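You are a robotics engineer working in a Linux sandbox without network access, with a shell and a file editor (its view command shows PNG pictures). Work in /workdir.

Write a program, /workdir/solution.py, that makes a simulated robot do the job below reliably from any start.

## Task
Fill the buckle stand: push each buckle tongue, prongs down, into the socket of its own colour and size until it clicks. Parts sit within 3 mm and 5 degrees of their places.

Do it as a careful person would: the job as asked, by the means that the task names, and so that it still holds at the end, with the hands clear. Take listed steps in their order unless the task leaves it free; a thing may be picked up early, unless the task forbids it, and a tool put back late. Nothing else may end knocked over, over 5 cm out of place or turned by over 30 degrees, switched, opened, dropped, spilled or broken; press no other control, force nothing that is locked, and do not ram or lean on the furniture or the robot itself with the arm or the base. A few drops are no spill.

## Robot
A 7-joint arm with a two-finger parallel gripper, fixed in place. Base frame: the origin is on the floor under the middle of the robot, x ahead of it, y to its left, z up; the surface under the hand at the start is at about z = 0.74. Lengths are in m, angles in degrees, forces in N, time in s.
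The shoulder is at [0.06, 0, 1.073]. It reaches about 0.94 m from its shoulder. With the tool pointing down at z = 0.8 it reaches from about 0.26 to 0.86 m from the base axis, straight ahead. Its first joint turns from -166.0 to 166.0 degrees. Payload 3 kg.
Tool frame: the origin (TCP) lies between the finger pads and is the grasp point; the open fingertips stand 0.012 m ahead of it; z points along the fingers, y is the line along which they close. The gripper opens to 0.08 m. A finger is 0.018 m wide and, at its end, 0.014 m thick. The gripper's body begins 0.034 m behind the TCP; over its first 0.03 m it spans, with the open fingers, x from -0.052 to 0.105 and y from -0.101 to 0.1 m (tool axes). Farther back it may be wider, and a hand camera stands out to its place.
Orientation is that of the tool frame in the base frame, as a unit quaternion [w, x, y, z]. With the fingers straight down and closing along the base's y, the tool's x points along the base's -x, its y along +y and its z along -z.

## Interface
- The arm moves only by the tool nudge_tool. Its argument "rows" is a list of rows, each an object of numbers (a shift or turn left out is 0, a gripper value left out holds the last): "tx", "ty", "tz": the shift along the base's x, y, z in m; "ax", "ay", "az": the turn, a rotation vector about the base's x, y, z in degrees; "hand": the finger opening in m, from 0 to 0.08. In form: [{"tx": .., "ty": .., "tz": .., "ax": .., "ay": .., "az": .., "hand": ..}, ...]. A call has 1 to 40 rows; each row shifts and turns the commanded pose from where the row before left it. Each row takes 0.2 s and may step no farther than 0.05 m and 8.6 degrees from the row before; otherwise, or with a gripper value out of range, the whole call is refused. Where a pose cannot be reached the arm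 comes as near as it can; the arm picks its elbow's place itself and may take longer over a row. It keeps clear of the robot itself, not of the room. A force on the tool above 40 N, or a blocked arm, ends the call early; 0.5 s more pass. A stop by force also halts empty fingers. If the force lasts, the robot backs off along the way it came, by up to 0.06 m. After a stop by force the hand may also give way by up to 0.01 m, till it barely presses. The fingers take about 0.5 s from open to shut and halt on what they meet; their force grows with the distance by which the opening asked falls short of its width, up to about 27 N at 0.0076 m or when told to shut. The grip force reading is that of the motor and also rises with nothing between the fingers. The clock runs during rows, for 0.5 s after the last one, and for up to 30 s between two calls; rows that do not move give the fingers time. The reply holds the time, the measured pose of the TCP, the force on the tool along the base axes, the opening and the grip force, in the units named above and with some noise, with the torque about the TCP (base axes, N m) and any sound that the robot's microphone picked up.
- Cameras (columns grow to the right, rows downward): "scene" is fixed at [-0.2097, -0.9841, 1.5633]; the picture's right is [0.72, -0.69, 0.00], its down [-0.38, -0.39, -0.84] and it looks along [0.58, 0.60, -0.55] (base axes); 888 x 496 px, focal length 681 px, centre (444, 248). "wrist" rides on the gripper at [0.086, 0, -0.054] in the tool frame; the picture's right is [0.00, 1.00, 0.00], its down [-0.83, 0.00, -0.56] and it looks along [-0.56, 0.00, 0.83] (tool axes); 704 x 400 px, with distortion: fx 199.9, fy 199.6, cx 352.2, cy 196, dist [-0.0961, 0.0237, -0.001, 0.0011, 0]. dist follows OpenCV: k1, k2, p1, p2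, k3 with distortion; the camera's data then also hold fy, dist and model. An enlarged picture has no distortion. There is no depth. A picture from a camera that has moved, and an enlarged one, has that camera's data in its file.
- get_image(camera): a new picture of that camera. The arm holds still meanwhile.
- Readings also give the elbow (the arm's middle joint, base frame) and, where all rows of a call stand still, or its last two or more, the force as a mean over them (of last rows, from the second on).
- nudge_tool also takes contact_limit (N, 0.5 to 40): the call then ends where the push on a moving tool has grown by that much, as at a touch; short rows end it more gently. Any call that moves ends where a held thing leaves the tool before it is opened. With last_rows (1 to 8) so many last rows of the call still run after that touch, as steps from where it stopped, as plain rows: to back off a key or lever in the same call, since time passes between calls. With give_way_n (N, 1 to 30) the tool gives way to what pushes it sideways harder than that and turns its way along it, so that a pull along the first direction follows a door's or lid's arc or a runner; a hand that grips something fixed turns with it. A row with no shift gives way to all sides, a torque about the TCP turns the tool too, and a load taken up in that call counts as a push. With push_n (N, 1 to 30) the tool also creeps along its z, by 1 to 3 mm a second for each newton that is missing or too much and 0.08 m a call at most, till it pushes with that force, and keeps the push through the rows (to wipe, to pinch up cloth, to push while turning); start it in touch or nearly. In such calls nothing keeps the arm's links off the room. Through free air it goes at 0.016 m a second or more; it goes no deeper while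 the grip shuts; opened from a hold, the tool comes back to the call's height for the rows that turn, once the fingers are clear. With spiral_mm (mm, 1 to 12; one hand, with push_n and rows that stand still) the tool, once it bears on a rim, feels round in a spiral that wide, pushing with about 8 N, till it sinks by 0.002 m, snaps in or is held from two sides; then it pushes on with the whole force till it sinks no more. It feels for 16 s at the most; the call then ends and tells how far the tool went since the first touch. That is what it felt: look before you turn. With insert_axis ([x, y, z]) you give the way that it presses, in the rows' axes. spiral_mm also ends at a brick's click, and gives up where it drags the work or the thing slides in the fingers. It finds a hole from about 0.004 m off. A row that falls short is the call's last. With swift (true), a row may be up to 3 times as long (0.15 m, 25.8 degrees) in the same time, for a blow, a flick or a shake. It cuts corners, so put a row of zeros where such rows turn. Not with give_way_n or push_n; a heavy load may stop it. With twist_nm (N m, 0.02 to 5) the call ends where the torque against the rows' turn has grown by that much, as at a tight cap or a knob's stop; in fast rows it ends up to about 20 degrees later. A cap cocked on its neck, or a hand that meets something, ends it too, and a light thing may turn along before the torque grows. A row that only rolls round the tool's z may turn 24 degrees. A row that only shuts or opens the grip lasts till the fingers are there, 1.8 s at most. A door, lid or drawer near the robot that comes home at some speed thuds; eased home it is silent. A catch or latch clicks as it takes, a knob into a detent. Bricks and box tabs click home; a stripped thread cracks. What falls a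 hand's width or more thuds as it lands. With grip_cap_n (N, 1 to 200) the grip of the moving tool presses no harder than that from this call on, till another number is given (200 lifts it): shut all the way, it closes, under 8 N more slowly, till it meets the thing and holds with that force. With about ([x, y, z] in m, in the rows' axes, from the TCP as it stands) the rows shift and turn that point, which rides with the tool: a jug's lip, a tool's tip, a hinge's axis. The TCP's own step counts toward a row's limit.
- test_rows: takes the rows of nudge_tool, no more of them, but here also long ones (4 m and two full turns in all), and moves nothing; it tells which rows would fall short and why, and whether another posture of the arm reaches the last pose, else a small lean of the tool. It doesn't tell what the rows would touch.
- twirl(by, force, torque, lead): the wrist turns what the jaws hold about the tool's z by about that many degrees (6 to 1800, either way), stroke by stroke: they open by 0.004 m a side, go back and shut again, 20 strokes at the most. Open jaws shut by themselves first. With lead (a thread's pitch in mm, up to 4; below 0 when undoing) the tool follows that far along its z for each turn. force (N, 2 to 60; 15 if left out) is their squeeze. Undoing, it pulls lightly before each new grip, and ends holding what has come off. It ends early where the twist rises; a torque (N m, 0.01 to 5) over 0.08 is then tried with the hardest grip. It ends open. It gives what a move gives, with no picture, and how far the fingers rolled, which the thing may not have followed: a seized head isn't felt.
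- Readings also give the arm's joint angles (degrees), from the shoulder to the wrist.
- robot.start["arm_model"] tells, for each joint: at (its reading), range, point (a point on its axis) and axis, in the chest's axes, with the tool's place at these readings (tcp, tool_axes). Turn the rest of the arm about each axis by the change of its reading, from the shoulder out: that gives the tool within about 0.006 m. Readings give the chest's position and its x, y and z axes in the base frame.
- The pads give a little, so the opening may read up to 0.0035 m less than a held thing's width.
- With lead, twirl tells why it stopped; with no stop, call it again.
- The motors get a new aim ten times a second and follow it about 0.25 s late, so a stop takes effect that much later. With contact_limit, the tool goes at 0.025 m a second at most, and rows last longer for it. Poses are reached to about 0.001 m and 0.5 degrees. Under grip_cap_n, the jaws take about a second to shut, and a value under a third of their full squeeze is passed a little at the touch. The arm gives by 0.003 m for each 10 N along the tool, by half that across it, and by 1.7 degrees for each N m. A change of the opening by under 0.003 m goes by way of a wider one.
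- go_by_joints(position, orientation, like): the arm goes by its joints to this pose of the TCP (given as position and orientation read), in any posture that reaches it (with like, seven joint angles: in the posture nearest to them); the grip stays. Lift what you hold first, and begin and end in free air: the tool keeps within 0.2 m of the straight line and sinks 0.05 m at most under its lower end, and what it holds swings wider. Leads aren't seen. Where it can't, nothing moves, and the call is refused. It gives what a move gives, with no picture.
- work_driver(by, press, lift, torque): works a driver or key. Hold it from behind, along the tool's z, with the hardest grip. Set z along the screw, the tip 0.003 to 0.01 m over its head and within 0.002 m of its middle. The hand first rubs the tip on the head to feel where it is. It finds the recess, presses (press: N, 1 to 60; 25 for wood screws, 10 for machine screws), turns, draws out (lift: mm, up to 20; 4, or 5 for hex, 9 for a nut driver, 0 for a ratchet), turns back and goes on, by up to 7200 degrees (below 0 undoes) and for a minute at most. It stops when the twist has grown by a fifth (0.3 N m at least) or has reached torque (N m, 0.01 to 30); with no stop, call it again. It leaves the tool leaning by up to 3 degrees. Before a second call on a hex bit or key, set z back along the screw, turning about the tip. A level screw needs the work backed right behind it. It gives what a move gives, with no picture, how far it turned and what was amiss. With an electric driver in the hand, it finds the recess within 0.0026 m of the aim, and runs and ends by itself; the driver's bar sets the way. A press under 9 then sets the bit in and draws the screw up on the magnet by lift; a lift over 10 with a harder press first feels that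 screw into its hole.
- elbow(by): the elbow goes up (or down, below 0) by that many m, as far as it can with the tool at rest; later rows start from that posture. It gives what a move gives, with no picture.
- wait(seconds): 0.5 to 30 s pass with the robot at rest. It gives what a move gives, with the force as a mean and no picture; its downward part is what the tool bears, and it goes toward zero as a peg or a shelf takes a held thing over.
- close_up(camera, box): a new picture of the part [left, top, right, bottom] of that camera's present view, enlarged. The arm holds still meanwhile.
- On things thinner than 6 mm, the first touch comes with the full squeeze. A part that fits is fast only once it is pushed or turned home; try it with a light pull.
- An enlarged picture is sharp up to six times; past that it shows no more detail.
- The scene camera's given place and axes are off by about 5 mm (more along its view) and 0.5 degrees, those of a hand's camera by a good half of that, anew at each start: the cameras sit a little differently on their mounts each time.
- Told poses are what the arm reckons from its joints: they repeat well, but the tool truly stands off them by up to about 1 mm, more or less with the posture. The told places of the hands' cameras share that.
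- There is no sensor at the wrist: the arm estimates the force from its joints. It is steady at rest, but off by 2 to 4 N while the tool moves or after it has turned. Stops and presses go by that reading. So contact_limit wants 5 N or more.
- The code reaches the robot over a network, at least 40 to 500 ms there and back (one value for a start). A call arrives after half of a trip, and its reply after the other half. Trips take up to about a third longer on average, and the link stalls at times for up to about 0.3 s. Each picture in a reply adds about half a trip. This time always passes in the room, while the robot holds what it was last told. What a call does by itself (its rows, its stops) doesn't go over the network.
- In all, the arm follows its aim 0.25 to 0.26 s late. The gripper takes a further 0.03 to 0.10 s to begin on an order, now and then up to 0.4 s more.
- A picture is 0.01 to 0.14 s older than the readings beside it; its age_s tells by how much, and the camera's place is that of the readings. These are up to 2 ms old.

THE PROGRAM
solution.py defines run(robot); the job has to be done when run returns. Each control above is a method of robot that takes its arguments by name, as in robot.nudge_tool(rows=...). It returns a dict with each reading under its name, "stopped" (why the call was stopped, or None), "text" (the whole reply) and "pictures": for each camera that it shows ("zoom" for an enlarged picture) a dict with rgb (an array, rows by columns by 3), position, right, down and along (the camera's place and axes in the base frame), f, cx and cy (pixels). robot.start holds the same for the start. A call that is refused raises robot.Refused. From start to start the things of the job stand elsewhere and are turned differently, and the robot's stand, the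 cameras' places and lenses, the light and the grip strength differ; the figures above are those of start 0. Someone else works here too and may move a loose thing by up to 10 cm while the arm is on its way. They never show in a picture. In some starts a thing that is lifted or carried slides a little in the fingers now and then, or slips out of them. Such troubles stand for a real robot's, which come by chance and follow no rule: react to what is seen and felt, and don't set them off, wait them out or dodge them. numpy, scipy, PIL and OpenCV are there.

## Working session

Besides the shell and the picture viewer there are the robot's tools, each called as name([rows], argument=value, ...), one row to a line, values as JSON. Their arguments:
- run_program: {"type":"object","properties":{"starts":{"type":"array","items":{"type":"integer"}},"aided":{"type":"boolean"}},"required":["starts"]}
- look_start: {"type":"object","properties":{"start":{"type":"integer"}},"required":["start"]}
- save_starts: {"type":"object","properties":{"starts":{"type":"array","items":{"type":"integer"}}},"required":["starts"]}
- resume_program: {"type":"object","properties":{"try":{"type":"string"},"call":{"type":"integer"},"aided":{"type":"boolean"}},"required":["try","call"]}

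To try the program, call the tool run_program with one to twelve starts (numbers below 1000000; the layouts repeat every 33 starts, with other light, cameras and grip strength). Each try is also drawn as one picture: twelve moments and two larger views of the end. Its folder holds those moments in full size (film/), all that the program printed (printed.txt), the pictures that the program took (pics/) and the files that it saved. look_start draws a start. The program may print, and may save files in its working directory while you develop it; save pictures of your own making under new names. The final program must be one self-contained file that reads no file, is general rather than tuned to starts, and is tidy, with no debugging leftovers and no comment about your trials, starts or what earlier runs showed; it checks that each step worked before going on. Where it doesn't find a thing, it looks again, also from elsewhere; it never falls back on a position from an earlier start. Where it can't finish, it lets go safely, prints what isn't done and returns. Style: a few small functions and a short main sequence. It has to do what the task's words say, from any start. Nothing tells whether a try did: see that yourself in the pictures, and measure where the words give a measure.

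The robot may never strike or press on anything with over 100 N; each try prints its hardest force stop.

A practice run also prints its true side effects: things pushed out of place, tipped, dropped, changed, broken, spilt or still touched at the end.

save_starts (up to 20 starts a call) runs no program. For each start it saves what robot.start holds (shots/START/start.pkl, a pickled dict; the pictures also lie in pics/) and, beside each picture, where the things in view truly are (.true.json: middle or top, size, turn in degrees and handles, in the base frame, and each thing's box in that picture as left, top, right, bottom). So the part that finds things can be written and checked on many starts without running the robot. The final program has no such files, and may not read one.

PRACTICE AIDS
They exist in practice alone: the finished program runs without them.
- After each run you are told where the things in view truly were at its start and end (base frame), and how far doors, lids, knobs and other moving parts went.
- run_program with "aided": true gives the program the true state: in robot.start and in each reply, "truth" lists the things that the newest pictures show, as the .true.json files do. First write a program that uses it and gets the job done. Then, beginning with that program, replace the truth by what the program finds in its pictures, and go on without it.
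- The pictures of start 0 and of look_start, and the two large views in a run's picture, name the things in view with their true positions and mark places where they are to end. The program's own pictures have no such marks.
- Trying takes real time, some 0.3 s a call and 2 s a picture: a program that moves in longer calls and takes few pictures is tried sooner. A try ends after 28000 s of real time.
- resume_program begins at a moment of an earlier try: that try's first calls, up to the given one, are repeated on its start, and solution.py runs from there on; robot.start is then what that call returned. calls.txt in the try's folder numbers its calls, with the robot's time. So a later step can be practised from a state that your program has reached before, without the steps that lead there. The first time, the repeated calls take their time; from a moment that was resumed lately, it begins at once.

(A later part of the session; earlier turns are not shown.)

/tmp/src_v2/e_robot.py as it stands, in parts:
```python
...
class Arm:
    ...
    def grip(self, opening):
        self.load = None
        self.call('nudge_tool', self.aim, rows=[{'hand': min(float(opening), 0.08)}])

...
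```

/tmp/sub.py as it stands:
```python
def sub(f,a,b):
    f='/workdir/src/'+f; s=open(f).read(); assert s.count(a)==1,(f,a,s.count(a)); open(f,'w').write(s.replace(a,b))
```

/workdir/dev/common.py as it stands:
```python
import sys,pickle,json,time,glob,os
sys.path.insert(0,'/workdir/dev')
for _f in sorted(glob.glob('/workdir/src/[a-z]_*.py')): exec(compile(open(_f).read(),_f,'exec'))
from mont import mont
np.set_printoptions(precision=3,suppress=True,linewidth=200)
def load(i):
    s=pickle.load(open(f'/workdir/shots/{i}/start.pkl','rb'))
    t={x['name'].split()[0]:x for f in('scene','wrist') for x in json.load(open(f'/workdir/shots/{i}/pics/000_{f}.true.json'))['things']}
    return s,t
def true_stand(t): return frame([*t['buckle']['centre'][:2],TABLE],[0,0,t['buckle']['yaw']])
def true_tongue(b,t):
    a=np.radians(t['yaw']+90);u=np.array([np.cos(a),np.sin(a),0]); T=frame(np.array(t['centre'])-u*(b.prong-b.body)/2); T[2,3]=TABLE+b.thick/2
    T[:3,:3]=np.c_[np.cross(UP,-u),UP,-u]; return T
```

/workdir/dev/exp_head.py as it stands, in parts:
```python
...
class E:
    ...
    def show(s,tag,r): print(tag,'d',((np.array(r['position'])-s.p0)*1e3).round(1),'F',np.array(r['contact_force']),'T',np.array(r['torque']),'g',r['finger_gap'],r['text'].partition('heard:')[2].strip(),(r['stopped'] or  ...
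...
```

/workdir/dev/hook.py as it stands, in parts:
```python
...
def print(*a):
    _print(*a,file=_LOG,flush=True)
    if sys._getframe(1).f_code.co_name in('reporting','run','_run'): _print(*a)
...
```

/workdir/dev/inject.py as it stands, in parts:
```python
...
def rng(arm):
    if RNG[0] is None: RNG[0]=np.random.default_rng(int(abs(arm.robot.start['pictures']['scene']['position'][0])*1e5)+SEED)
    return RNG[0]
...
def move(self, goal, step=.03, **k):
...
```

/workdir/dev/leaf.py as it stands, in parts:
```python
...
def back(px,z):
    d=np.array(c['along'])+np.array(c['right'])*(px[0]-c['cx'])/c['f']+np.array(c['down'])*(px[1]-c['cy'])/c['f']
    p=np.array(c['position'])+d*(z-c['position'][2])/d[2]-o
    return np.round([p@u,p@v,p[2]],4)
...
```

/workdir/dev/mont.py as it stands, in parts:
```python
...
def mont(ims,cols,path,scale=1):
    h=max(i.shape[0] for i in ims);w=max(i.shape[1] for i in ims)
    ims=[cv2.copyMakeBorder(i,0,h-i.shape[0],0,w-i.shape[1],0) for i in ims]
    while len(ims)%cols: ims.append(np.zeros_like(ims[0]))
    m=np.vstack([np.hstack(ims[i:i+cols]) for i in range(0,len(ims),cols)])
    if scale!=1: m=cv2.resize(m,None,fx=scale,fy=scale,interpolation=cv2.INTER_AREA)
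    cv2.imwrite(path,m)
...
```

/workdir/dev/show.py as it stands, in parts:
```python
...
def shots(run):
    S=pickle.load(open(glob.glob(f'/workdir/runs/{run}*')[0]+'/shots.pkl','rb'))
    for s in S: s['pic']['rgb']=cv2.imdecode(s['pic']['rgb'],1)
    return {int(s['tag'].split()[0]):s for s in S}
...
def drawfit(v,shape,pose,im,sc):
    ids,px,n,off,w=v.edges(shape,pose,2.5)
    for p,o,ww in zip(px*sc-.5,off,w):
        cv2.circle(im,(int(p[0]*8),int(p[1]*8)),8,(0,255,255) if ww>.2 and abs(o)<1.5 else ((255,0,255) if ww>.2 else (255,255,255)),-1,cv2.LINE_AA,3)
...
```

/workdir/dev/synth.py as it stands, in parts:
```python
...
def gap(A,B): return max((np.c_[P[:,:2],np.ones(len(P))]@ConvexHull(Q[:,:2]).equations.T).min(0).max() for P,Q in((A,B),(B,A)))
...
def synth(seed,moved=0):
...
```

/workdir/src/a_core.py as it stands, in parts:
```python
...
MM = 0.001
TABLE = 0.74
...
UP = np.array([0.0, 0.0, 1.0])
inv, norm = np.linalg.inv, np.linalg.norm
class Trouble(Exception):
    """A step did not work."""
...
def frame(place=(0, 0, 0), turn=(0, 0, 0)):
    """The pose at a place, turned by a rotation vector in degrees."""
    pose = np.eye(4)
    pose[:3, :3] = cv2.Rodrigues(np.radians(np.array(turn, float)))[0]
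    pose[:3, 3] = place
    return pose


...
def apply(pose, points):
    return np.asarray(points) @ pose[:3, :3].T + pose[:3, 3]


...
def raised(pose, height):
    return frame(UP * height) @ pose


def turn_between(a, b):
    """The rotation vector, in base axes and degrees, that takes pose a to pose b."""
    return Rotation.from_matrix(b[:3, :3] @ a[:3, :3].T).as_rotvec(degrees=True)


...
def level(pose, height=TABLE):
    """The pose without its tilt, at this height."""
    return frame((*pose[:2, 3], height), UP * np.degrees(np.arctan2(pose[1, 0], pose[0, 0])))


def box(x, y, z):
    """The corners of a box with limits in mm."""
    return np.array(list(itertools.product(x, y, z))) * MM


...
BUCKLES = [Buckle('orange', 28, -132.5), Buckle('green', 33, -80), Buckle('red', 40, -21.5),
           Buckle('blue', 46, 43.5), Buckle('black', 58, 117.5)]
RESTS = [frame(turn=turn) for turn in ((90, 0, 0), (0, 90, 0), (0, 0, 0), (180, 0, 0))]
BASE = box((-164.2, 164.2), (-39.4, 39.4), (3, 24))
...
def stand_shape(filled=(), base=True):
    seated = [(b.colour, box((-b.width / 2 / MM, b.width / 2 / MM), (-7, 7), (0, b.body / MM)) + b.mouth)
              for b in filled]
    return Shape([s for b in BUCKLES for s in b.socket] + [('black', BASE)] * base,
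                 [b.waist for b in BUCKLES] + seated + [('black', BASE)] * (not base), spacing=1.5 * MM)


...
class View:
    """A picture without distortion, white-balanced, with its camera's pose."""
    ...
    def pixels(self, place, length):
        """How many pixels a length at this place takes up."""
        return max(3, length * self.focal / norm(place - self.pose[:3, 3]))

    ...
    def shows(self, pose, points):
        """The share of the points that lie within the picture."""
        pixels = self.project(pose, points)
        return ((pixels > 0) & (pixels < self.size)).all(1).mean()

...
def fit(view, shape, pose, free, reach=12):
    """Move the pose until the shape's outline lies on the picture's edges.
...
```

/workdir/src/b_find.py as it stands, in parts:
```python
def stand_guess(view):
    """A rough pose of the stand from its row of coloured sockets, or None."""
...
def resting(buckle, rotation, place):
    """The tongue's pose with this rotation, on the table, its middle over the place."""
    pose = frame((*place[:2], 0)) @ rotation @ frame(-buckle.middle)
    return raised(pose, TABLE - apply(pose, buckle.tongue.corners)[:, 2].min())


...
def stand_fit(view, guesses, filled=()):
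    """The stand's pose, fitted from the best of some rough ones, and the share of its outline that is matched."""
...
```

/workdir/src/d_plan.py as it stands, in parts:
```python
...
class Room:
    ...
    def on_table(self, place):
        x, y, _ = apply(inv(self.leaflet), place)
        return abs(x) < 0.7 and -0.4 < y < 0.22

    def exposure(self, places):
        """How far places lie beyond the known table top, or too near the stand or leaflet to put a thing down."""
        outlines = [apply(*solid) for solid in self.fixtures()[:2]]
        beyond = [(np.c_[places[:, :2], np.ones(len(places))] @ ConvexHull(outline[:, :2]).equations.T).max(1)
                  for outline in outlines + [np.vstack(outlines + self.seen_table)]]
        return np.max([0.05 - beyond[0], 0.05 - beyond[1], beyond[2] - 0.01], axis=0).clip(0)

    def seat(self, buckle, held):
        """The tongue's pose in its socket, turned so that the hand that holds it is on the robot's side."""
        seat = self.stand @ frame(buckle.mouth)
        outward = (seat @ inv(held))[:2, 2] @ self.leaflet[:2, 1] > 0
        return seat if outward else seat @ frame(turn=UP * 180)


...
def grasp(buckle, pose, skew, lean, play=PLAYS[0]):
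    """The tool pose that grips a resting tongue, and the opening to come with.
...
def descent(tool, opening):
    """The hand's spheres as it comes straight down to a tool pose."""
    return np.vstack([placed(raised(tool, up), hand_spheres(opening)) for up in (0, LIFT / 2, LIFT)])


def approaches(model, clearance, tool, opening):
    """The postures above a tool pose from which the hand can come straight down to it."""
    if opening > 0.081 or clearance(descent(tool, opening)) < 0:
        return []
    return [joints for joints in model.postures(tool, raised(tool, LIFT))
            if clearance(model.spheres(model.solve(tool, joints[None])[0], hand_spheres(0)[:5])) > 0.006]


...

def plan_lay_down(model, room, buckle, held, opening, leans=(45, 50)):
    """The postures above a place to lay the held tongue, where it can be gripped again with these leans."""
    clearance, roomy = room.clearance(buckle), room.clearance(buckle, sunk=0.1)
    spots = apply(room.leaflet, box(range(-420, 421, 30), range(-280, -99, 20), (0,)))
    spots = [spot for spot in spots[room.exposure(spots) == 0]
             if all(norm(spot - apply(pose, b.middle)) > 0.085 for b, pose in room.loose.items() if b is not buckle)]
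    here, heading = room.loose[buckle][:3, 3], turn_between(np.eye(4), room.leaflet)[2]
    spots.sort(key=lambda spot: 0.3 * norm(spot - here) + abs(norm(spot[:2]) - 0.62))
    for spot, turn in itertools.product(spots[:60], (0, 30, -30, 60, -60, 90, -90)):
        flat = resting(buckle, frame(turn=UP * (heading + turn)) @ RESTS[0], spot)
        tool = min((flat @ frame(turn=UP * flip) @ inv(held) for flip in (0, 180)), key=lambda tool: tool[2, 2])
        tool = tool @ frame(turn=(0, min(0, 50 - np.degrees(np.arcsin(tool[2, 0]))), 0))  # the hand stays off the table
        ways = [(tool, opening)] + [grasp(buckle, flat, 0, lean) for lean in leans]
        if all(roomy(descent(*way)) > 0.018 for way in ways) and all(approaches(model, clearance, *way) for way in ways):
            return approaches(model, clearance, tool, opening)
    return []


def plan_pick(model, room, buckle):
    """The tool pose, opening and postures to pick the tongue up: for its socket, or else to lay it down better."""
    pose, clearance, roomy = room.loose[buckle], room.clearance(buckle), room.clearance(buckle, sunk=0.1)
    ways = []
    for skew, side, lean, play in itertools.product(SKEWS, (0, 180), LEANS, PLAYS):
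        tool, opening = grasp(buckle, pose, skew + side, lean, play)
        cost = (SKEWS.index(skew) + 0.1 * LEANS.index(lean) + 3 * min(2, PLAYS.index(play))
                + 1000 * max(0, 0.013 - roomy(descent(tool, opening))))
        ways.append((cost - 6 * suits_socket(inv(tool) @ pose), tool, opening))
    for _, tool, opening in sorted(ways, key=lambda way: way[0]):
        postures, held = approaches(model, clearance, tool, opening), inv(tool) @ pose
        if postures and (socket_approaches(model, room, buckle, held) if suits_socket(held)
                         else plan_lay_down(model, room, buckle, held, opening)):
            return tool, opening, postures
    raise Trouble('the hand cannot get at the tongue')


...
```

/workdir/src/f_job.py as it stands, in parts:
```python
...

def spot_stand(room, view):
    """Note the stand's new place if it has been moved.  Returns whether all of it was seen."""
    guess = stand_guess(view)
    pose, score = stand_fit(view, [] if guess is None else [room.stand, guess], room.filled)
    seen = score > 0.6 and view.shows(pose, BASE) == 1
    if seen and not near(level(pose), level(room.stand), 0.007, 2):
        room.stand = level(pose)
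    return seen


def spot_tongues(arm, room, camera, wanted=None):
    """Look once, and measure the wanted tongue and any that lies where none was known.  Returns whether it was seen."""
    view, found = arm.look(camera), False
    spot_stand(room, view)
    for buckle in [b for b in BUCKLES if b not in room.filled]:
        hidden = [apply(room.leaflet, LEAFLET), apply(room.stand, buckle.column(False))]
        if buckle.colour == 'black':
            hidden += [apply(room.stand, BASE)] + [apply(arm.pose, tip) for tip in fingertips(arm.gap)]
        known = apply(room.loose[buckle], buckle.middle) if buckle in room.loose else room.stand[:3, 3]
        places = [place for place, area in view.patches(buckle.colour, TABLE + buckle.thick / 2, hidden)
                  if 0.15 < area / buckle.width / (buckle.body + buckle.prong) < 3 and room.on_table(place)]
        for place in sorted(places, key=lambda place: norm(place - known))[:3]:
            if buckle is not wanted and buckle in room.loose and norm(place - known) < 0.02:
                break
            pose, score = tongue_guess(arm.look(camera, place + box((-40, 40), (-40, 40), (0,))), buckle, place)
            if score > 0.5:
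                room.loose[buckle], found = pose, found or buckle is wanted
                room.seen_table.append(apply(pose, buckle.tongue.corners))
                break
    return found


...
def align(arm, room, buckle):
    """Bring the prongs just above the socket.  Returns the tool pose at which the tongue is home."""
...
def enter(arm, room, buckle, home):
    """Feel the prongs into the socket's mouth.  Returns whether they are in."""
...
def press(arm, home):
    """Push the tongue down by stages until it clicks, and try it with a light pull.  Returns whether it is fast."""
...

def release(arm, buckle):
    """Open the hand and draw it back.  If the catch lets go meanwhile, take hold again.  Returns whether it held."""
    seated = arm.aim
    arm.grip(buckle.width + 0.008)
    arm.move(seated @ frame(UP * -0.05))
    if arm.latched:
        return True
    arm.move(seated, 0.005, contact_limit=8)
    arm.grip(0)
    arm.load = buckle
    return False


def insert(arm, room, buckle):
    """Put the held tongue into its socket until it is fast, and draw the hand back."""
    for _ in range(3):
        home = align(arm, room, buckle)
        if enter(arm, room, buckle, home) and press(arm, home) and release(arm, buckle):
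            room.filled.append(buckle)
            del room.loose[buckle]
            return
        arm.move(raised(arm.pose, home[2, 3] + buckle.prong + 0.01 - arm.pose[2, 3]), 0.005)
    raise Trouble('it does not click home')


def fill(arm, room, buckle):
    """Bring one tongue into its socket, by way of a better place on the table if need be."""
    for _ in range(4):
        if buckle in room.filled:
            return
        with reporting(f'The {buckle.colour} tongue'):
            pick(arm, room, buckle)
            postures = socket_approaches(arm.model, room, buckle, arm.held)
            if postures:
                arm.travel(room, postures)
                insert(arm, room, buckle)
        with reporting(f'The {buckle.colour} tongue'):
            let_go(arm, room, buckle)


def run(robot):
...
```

View /workdir/runs/022_start14/film.png

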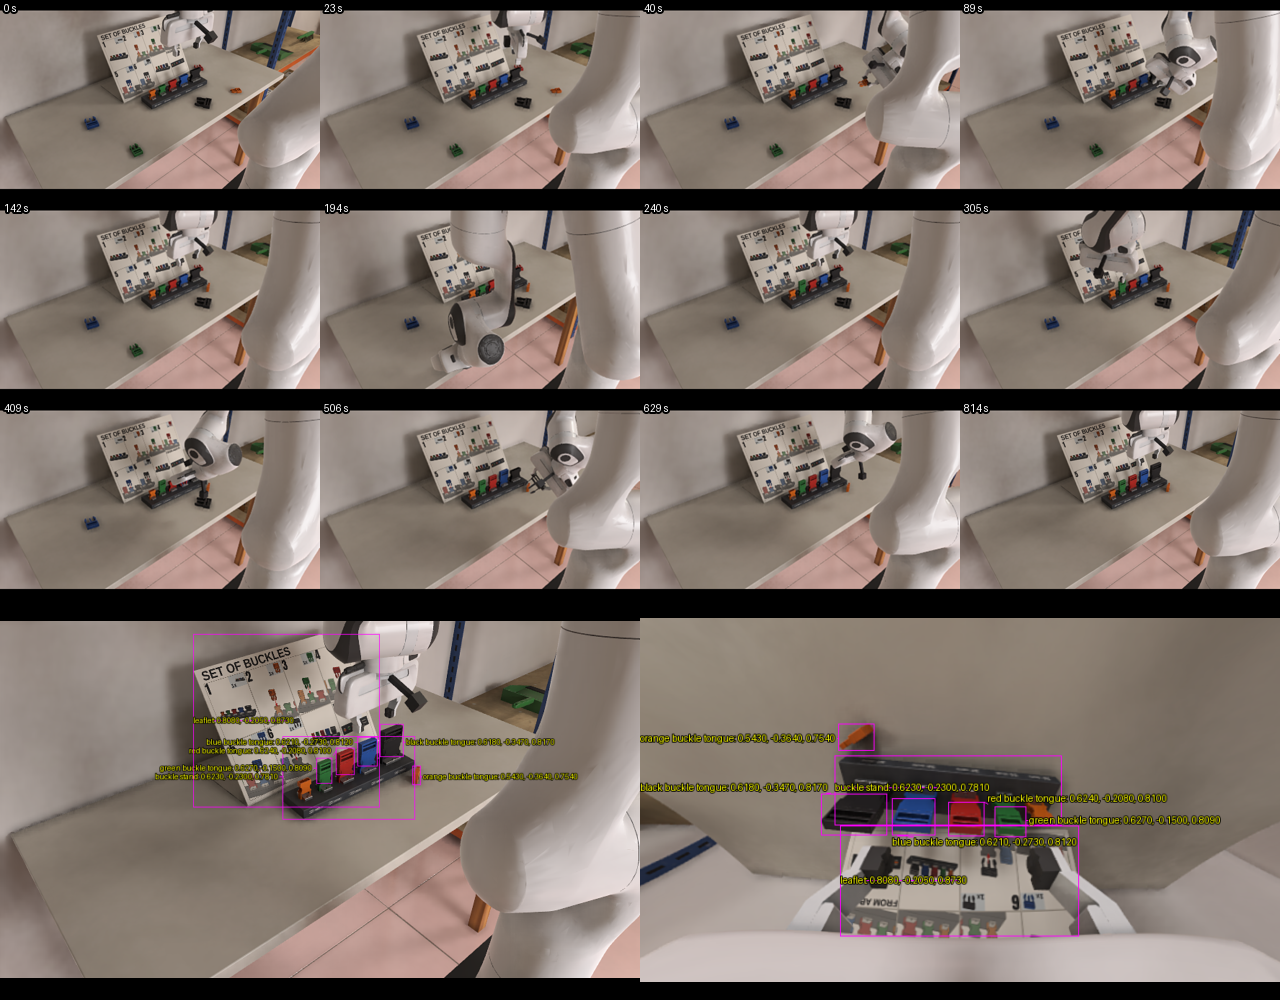

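```bash
cd /workdir; grep "guess orange" runs/022_start14/log.txt | sed -n '4,7p' | cut -c1-170; grep "guess green" runs/022_start14/log.txt | tail -3 | cut -c1-170; cat > /tmp/side.py <<'E'
exec(open('/workdir/dev/synth.py').read().split("if __name__")[0])
for i in eval(sys.argv[1]):
    k,room,q=synth(i); rng=np.random.default_rng(i); b=BUCKLES[i%5]
    for o in BUCKLES[:i%5]: room.loose.pop(o); room.filled.append(o)
    while True:
        p=apply(room.leaflet,(rng.uniform(-.3,.3),rng.uniform(-.28,-.15),0)); rest=RESTS[int(sys.argv[2])]
        pose=resting(b,frame(turn=UP*rng.uniform(0,360))@rest,p); P=apply(pose,b.tongue.corners)
        if gap(P,apply(room.stand,BASE))>.005 and all(gap(P,apply(u,c.tongue.corners))>.005 for c,u in room.loose.items() if c is not b): break
    room.loose[b]=pose; t0=time.time()
    try:
        tool,op,post=plan_pick(k,room,b); held=inv(tool)@pose; r=f"closing {held[1,:3].round(1)} lean {np.degrees(np.arcsin(tool[2,0])):.0f} op {op*1e3:.0f}"
    except Trouble as e: r='FAIL'
    print(i,b.colour,f'gap {gap(P,apply(room.stand,BASE))*1e3:.0f} {time.time()-t0:.0f}s',r,flush=True)
E
export OMP_NUM_THREADS=1; (timeout 400 python /tmp/side.py "range(0,20)" 1 > /tmp/a.txt &  timeout 400 python /tmp/side.py "range(20,60)" 0 > /tmp/b.txt; wait); cat /tmp/a.txt; echo flat; grep -c . /tmp/b.txt; grep FAIL /tmp/b.txt
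```

```text
   29 wrist pick guess orange 0.95 at [ 0.45   -0.4452  0.7466] up [0. 1. 0.] yaw -29.6 true [0.449, -0.445, 0.746] -29.0 90
   38 scene pick/spot_t/spot_t guess orange 0.34 at [ 0.3449 -0.3982  0.7541] up [-1.    0.01  0.  ] yaw -154.2 true [0.543, -0.364, 0.754] -53.0 90
   39 scene pick/spot_t/spot_t guess orange 0.32 at [ 0.3436 -0.3768  0.7449] up [-0.  1.  0.] yaw 26.2 true [0.543, -0.364, 0.754] -53.0 90
   40 scene pick/spot_t/spot_t guess orange 0.28 at [ 0.3471 -0.2851  0.7454] up [-0.  1. -0.] yaw -180.3 true [0.543, -0.364, 0.754] -53.0 90
   310 wrist pick/find_t/spot_t/spot_t guess green 0.55 at [ 0.6633 -0.8113  0.7459] up [-0.  1.  0.] yaw -181.6 true [0.627, -0.15, 0.809] 87.0 0
   313 wrist pick/find_t/spot_t/spot_t guess green 0.54 at [ 0.6635 -0.8122  0.7457] up [-0.  1. -0.] yaw -181.7 true [0.627, -0.15, 0.809] 87.0 0
   316 wrist pick/find_t/spot_t/spot_t guess green 0.53 at [ 0.6632 -0.8117  0.7459] up [-0.  1.  0.] yaw -181.8 true [0.627, -0.15, 0.809] 87.0 0
0 orange gap 95 317s FAIL
1 green gap 6 63s FAIL
flat
40
```

```bash
cd /workdir; cat > /tmp/su.py <<'E'
exec(open('/workdir/dev/show.py').read().split("if __name__")[0])
S=shots('022_start8'); stand,leaf,_=pickle.load(open('runs/022_start8/room.pkl','rb')); ims=[]
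filled=[b for b in BUCKLES if b.colour!='red']
s=S[446]; v=View(s['pic'],s['offset']); g=stand_guess(v)
for G in (stand,g):
    P,sc=stand_fit(v,[G],filled); print(sc,(inv(stand)@P)[:3,3],(inv(stand)@G)[:3,3])
    im=cv2.resize(s['pic']['rgb'][...,::-1],None,fx=1,fy=1); drawfit(v,stand_shape(filled),P,im,1); ims.append(im)
print(fit(v,stand_shape(filled),stand,(2,2,2,.3,.3,.5),4)[1])
mont(ims,2,'/workdir/dev/t.png')
E
python /tmp/su.py
```

```text
0.6160164271047228 [-0.004  0.004 -0.002] [ 0. -0.  0.]
0.6172839506172839 [-0.041  0.012 -0.002] [-0.028  0.009  0.   ]
0.6550308008213552
```

View /workdir/dev/t.png

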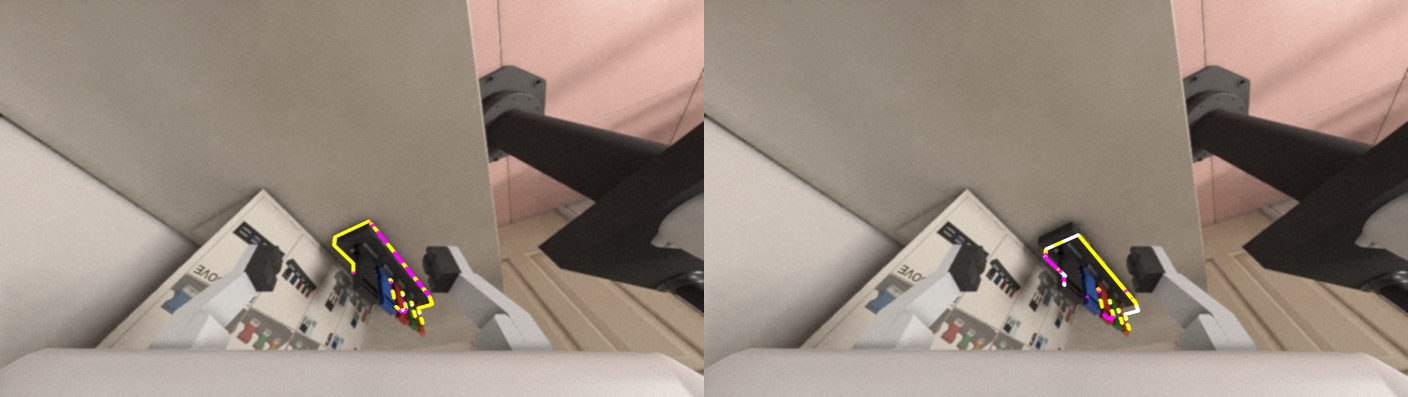

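```bash
cd /workdir; python - <<'E'
exec(open('/tmp/sub.py').read())
def block(f,a,b,new):
    f='/workdir/src/'+f; s=open(f).read(); i=s.index(a); j=s.index(b,i); open(f,'w').write(s[:i]+new+s[j:])
block('f_job.py','def spot_stand','def spot_tongues','''def spot_stand(room, view):
    """Note the stand's new place if that fits clearly better than the old one.  Returns whether all of it was seen."""
    _, old = fit(view, stand_shape(room.filled), room.stand, (2, 2, 2, 0.3, 0.3, 0.5), view.pixels(room.stand[:3, 3], 3 * MM))
    pose, score = stand_fit(view, [room.stand, stand_guess(view)], room.filled)
    seen = score > 0.6 and view.shows(pose, BASE) == 1
    if seen and score > old + 0.15:
        room.stand = level(pose)
    return seen


''')
block('f_job.py','def release','def fill','''def release(arm, buckle):
    """Open the hand and draw it back.  Returns whether the catch has held."""
    arm.grip(buckle.width + 0.008)
    arm.move(arm.aim @ frame(UP * -0.05))
    return arm.latched


def push_home(arm, room, buckle):
    """Make one try at the socket.  Returns whether the tongue is fast in it, with the hand drawn back."""
    try:
        home = align(arm, room, buckle)
        return enter(arm, room, buckle, home) and press(arm, home) and release(arm, buckle)
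    except Trouble:
        if arm.load:
            raise
        return False


def draw_out(arm, room, buckle):
    """Lift a tongue that is not fast out of its socket, gripping it again if it has left the hand."""
    home = room.seat(buckle, arm.held) @ inv(arm.held)
    if not arm.load:
        arm.grip(buckle.width + 0.008)
        arm.move(home, 0.005, contact_limit=8)
        arm.grip(0)
        arm.load = buckle
    arm.move(raised(arm.pose, home[2, 3] + buckle.prong + 0.01 - arm.pose[2, 3]), 0.005)


def insert(arm, room, buckle):
    """Put the held tongue into its socket until it is fast."""
    for _ in range(4):
        if push_home(arm, room, buckle):
            room.filled.append(buckle)
            del room.loose[buckle]
            return
        draw_out(arm, room, buckle)
    raise Trouble('it does not click home')


''')
sub('d_plan.py','abs(x) < 0.7 and','abs(x) < 0.53 and')
block('d_plan.py','def plan_lay_down','def plan_pick','''def laying(buckle, held):
    """The tool pose that sets the held tongue down at the origin, as flat as a lean of 50 degrees allows."""
    tool = min((RESTS[0] @ frame(turn=UP * flip) @ inv(held) for flip in (0, 180)), key=lambda tool: tool[2, 2])
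    lean = np.degrees(np.arctan2(tool[2, 0], -tool[2, 2]))
    return resting(buckle, tool @ frame(turn=(0, min(0, 50 - lean), 0)) @ held @ frame(), np.zeros(3)) @ inv(held)


def plan_lay_down(model, room, buckle, held, opening, leans=(45, 50)):
    """The postures above a place to lay the held tongue, where it can be gripped again with these leans."""
    clearance, roomy, flat = room.clearance(buckle), room.clearance(buckle, sunk=0.1), resting(buckle, RESTS[0], np.zeros(3))
    ways = [(laying(buckle, held), opening)] + [grasp(buckle, flat, 0, lean) for lean in leans]
    if (descent(*ways[0]) @ (0, 0, 1, -1)).min() < TABLE:
        return []
    spots = apply(room.leaflet, box(range(-420, 421, 30), range(-280, -99, 20), (0,)))
    spots = [spot for spot in spots[room.exposure(spots) == 0]
             if all(norm(spot - apply(pose, b.middle)) > 0.085 for b, pose in room.loose.items() if b is not buckle)]
    here, heading = room.loose[buckle][:3, 3], turn_between(np.eye(4), room.leaflet)[2]
    spots.sort(key=lambda spot: 0.3 * norm(spot - here) + abs(norm(spot[:2]) - 0.62))
    for spot, turn in itertools.product(spots[:60], (0, 30, -30, 60, -60, 90, -90)):
        there = [(frame((*spot[:2], 0), UP * (heading + turn)) @ tool, gap) for tool, gap in ways]
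        if all(roomy(descent(*way)) > 0.018 for way in there) and all(approaches(model, clearance, *way) for way in there):
            return approaches(model, clearance, *there[0])
    return []


''')
sub('d_plan.py','''    return resting(buckle, tool @ frame(turn=(0, min(0, 50 - lean), 0)) @ held @ frame(), np.zeros(3)) @ inv(held)
''','''    tongue = tool @ frame(turn=(0, min(0, 50 - lean), 0)) @ held
    return resting(buckle, frame(-tongue[:3, 3]) @ tongue, np.zeros(3)) @ inv(held)
''')
E
export OMP_NUM_THREADS=1; (timeout 400 python /tmp/side.py "range(0,25)" 1 > /tmp/a.txt &  timeout 400 python /tmp/side.py "range(20,35)" 3 > /tmp/b.txt; wait); cat /tmp/a.txt; echo end; cat /tmp/b.txt
```

```text
0 orange gap 95 2s closing [-0.  0.  1.] lean 0 op 64
1 green gap 6 7s FAIL
2 red gap 107 2s closing [-0. -0.  1.] lean 0 op 71
3 blue gap 131 3s closing [-0. -0.  1.] lean 0 op 75
4 black gap 110 4s closing [-0. -0.  1.] lean 0 op 74
5 orange gap 76 2s closing [-0.  0.  1.] lean -15 op 64
6 green gap 73 2s closing [-0. -0.  1.] lean 0 op 67
7 red gap 17 1s closing [-0. -0. -1.] lean -25 op 71
8 blue gap 34 1s closing [-0. -0.  1.] lean -15 op 75
9 black gap 119 5s closing [-0. -0.  1.] lean 0 op 74
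10 orange gap 146 2s closing [-0. -0.  1.] lean 0 op 64
11 green gap 79 2s closing [-0.  0.  1.] lean 0 op 67
12 red gap 76 2s closing [-0. -0.  1.] lean 0 op 71
13 blue gap 106 2s closing [-0. -0.  1.] lean 0 op 75
14 black gap 73 8s closing [-0. -0.  1.] lean 0 op 74
15 orange gap 46 2s closing [-0.  0.  1.] lean 0 op 64
16 green gap 56 2s closing [-0.  0.  1.] lean 0 op 67
17 red gap 128 3s closing [-0.  0.  1.] lean 0 op 71
18 blue gap 43 2s closing [-0. -0.  1.] lean -15 op 75
19 black gap 12 17s FAIL
20 orange gap 75 1s closing [-0.  0.  1.] lean 0 op 64
21 green gap 58 2s closing [-0. -0.  1.] lean 0 op 67
22 red gap 120 2s closing [-0. -0.  1.] lean 0 op 71
23 blue gap 60 2s closing [-0. -0.  1.] lean 0 op 75
24 black gap 31 4s closing [-0. -0.  1.] lean -25 op 74
end
20 orange gap 75 1s closing [ 1.  0. -0.] lean -15 op 45
21 green gap 66 1s closing [-1.  0. -0.] lean 0 op 50
22 red gap 126 1s closing [-1.  0. -0.] lean 0 op 57
23 blue gap 66 1s closing [-1.  0. -0.] lean 0 op 63
24 black gap 33 1s closing [ 1. -0. -0.] lean -25 op 75
25 orange gap 141 1s closing [-1. -0. -0.] lean 0 op 45
26 green gap 110 1s closing [-1. -0. -0.] lean -25 op 50
27 red gap 60 1s closing [-1.  0. -0.] lean 0 op 57
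28 blue gap 81 1s closing [-1.  0. -0.] lean 0 op 63
29 black gap 156 1s closing [-1. -0. -0.] lean 0 op 75
30 orange gap 47 1s closing [-1. -0. -0.] lean 0 op 45
31 green gap 165 1s closing [-1.  0. -0.] lean 0 op 50
32 red gap 91 1s closing [-1.  0. -0.] lean 0 op 57
33 blue gap 53 1s closing [ 1. -0. -0.] lean -15 op 63
34 black gap 73 1s closing [-1. -0. -0.] lean 0 op 75
```

```bash
cd /workdir; ls; ls runs | tail -20; wc -l src/*.py; cat dev/build.sh
```

```text
dev
pics
runs
shots
solution.py
src
start0
020_start57
020_start58
020_start59
020_start60
020_start62
020_start64
021_start0
021_start13
021_start17
021_start22
021_start3
021_start5
021_start7
021_start9
022_start1
022_start10
022_start14
022_start16
022_start20
022_start8
  306 src/a_core.py
   98 src/b_find.py
   86 src/c_arm.py
  159 src/d_plan.py
   90 src/e_robot.py
  288 src/f_job.py
 1027 total
cd /workdir; cat src/[a-z]_*.py > solution.py; [ "$1" = final ] || cat dev/hook.py >> solution.py; python -m py_compile solution.py && rm -rf __pycache__; wc -l solution.py
```

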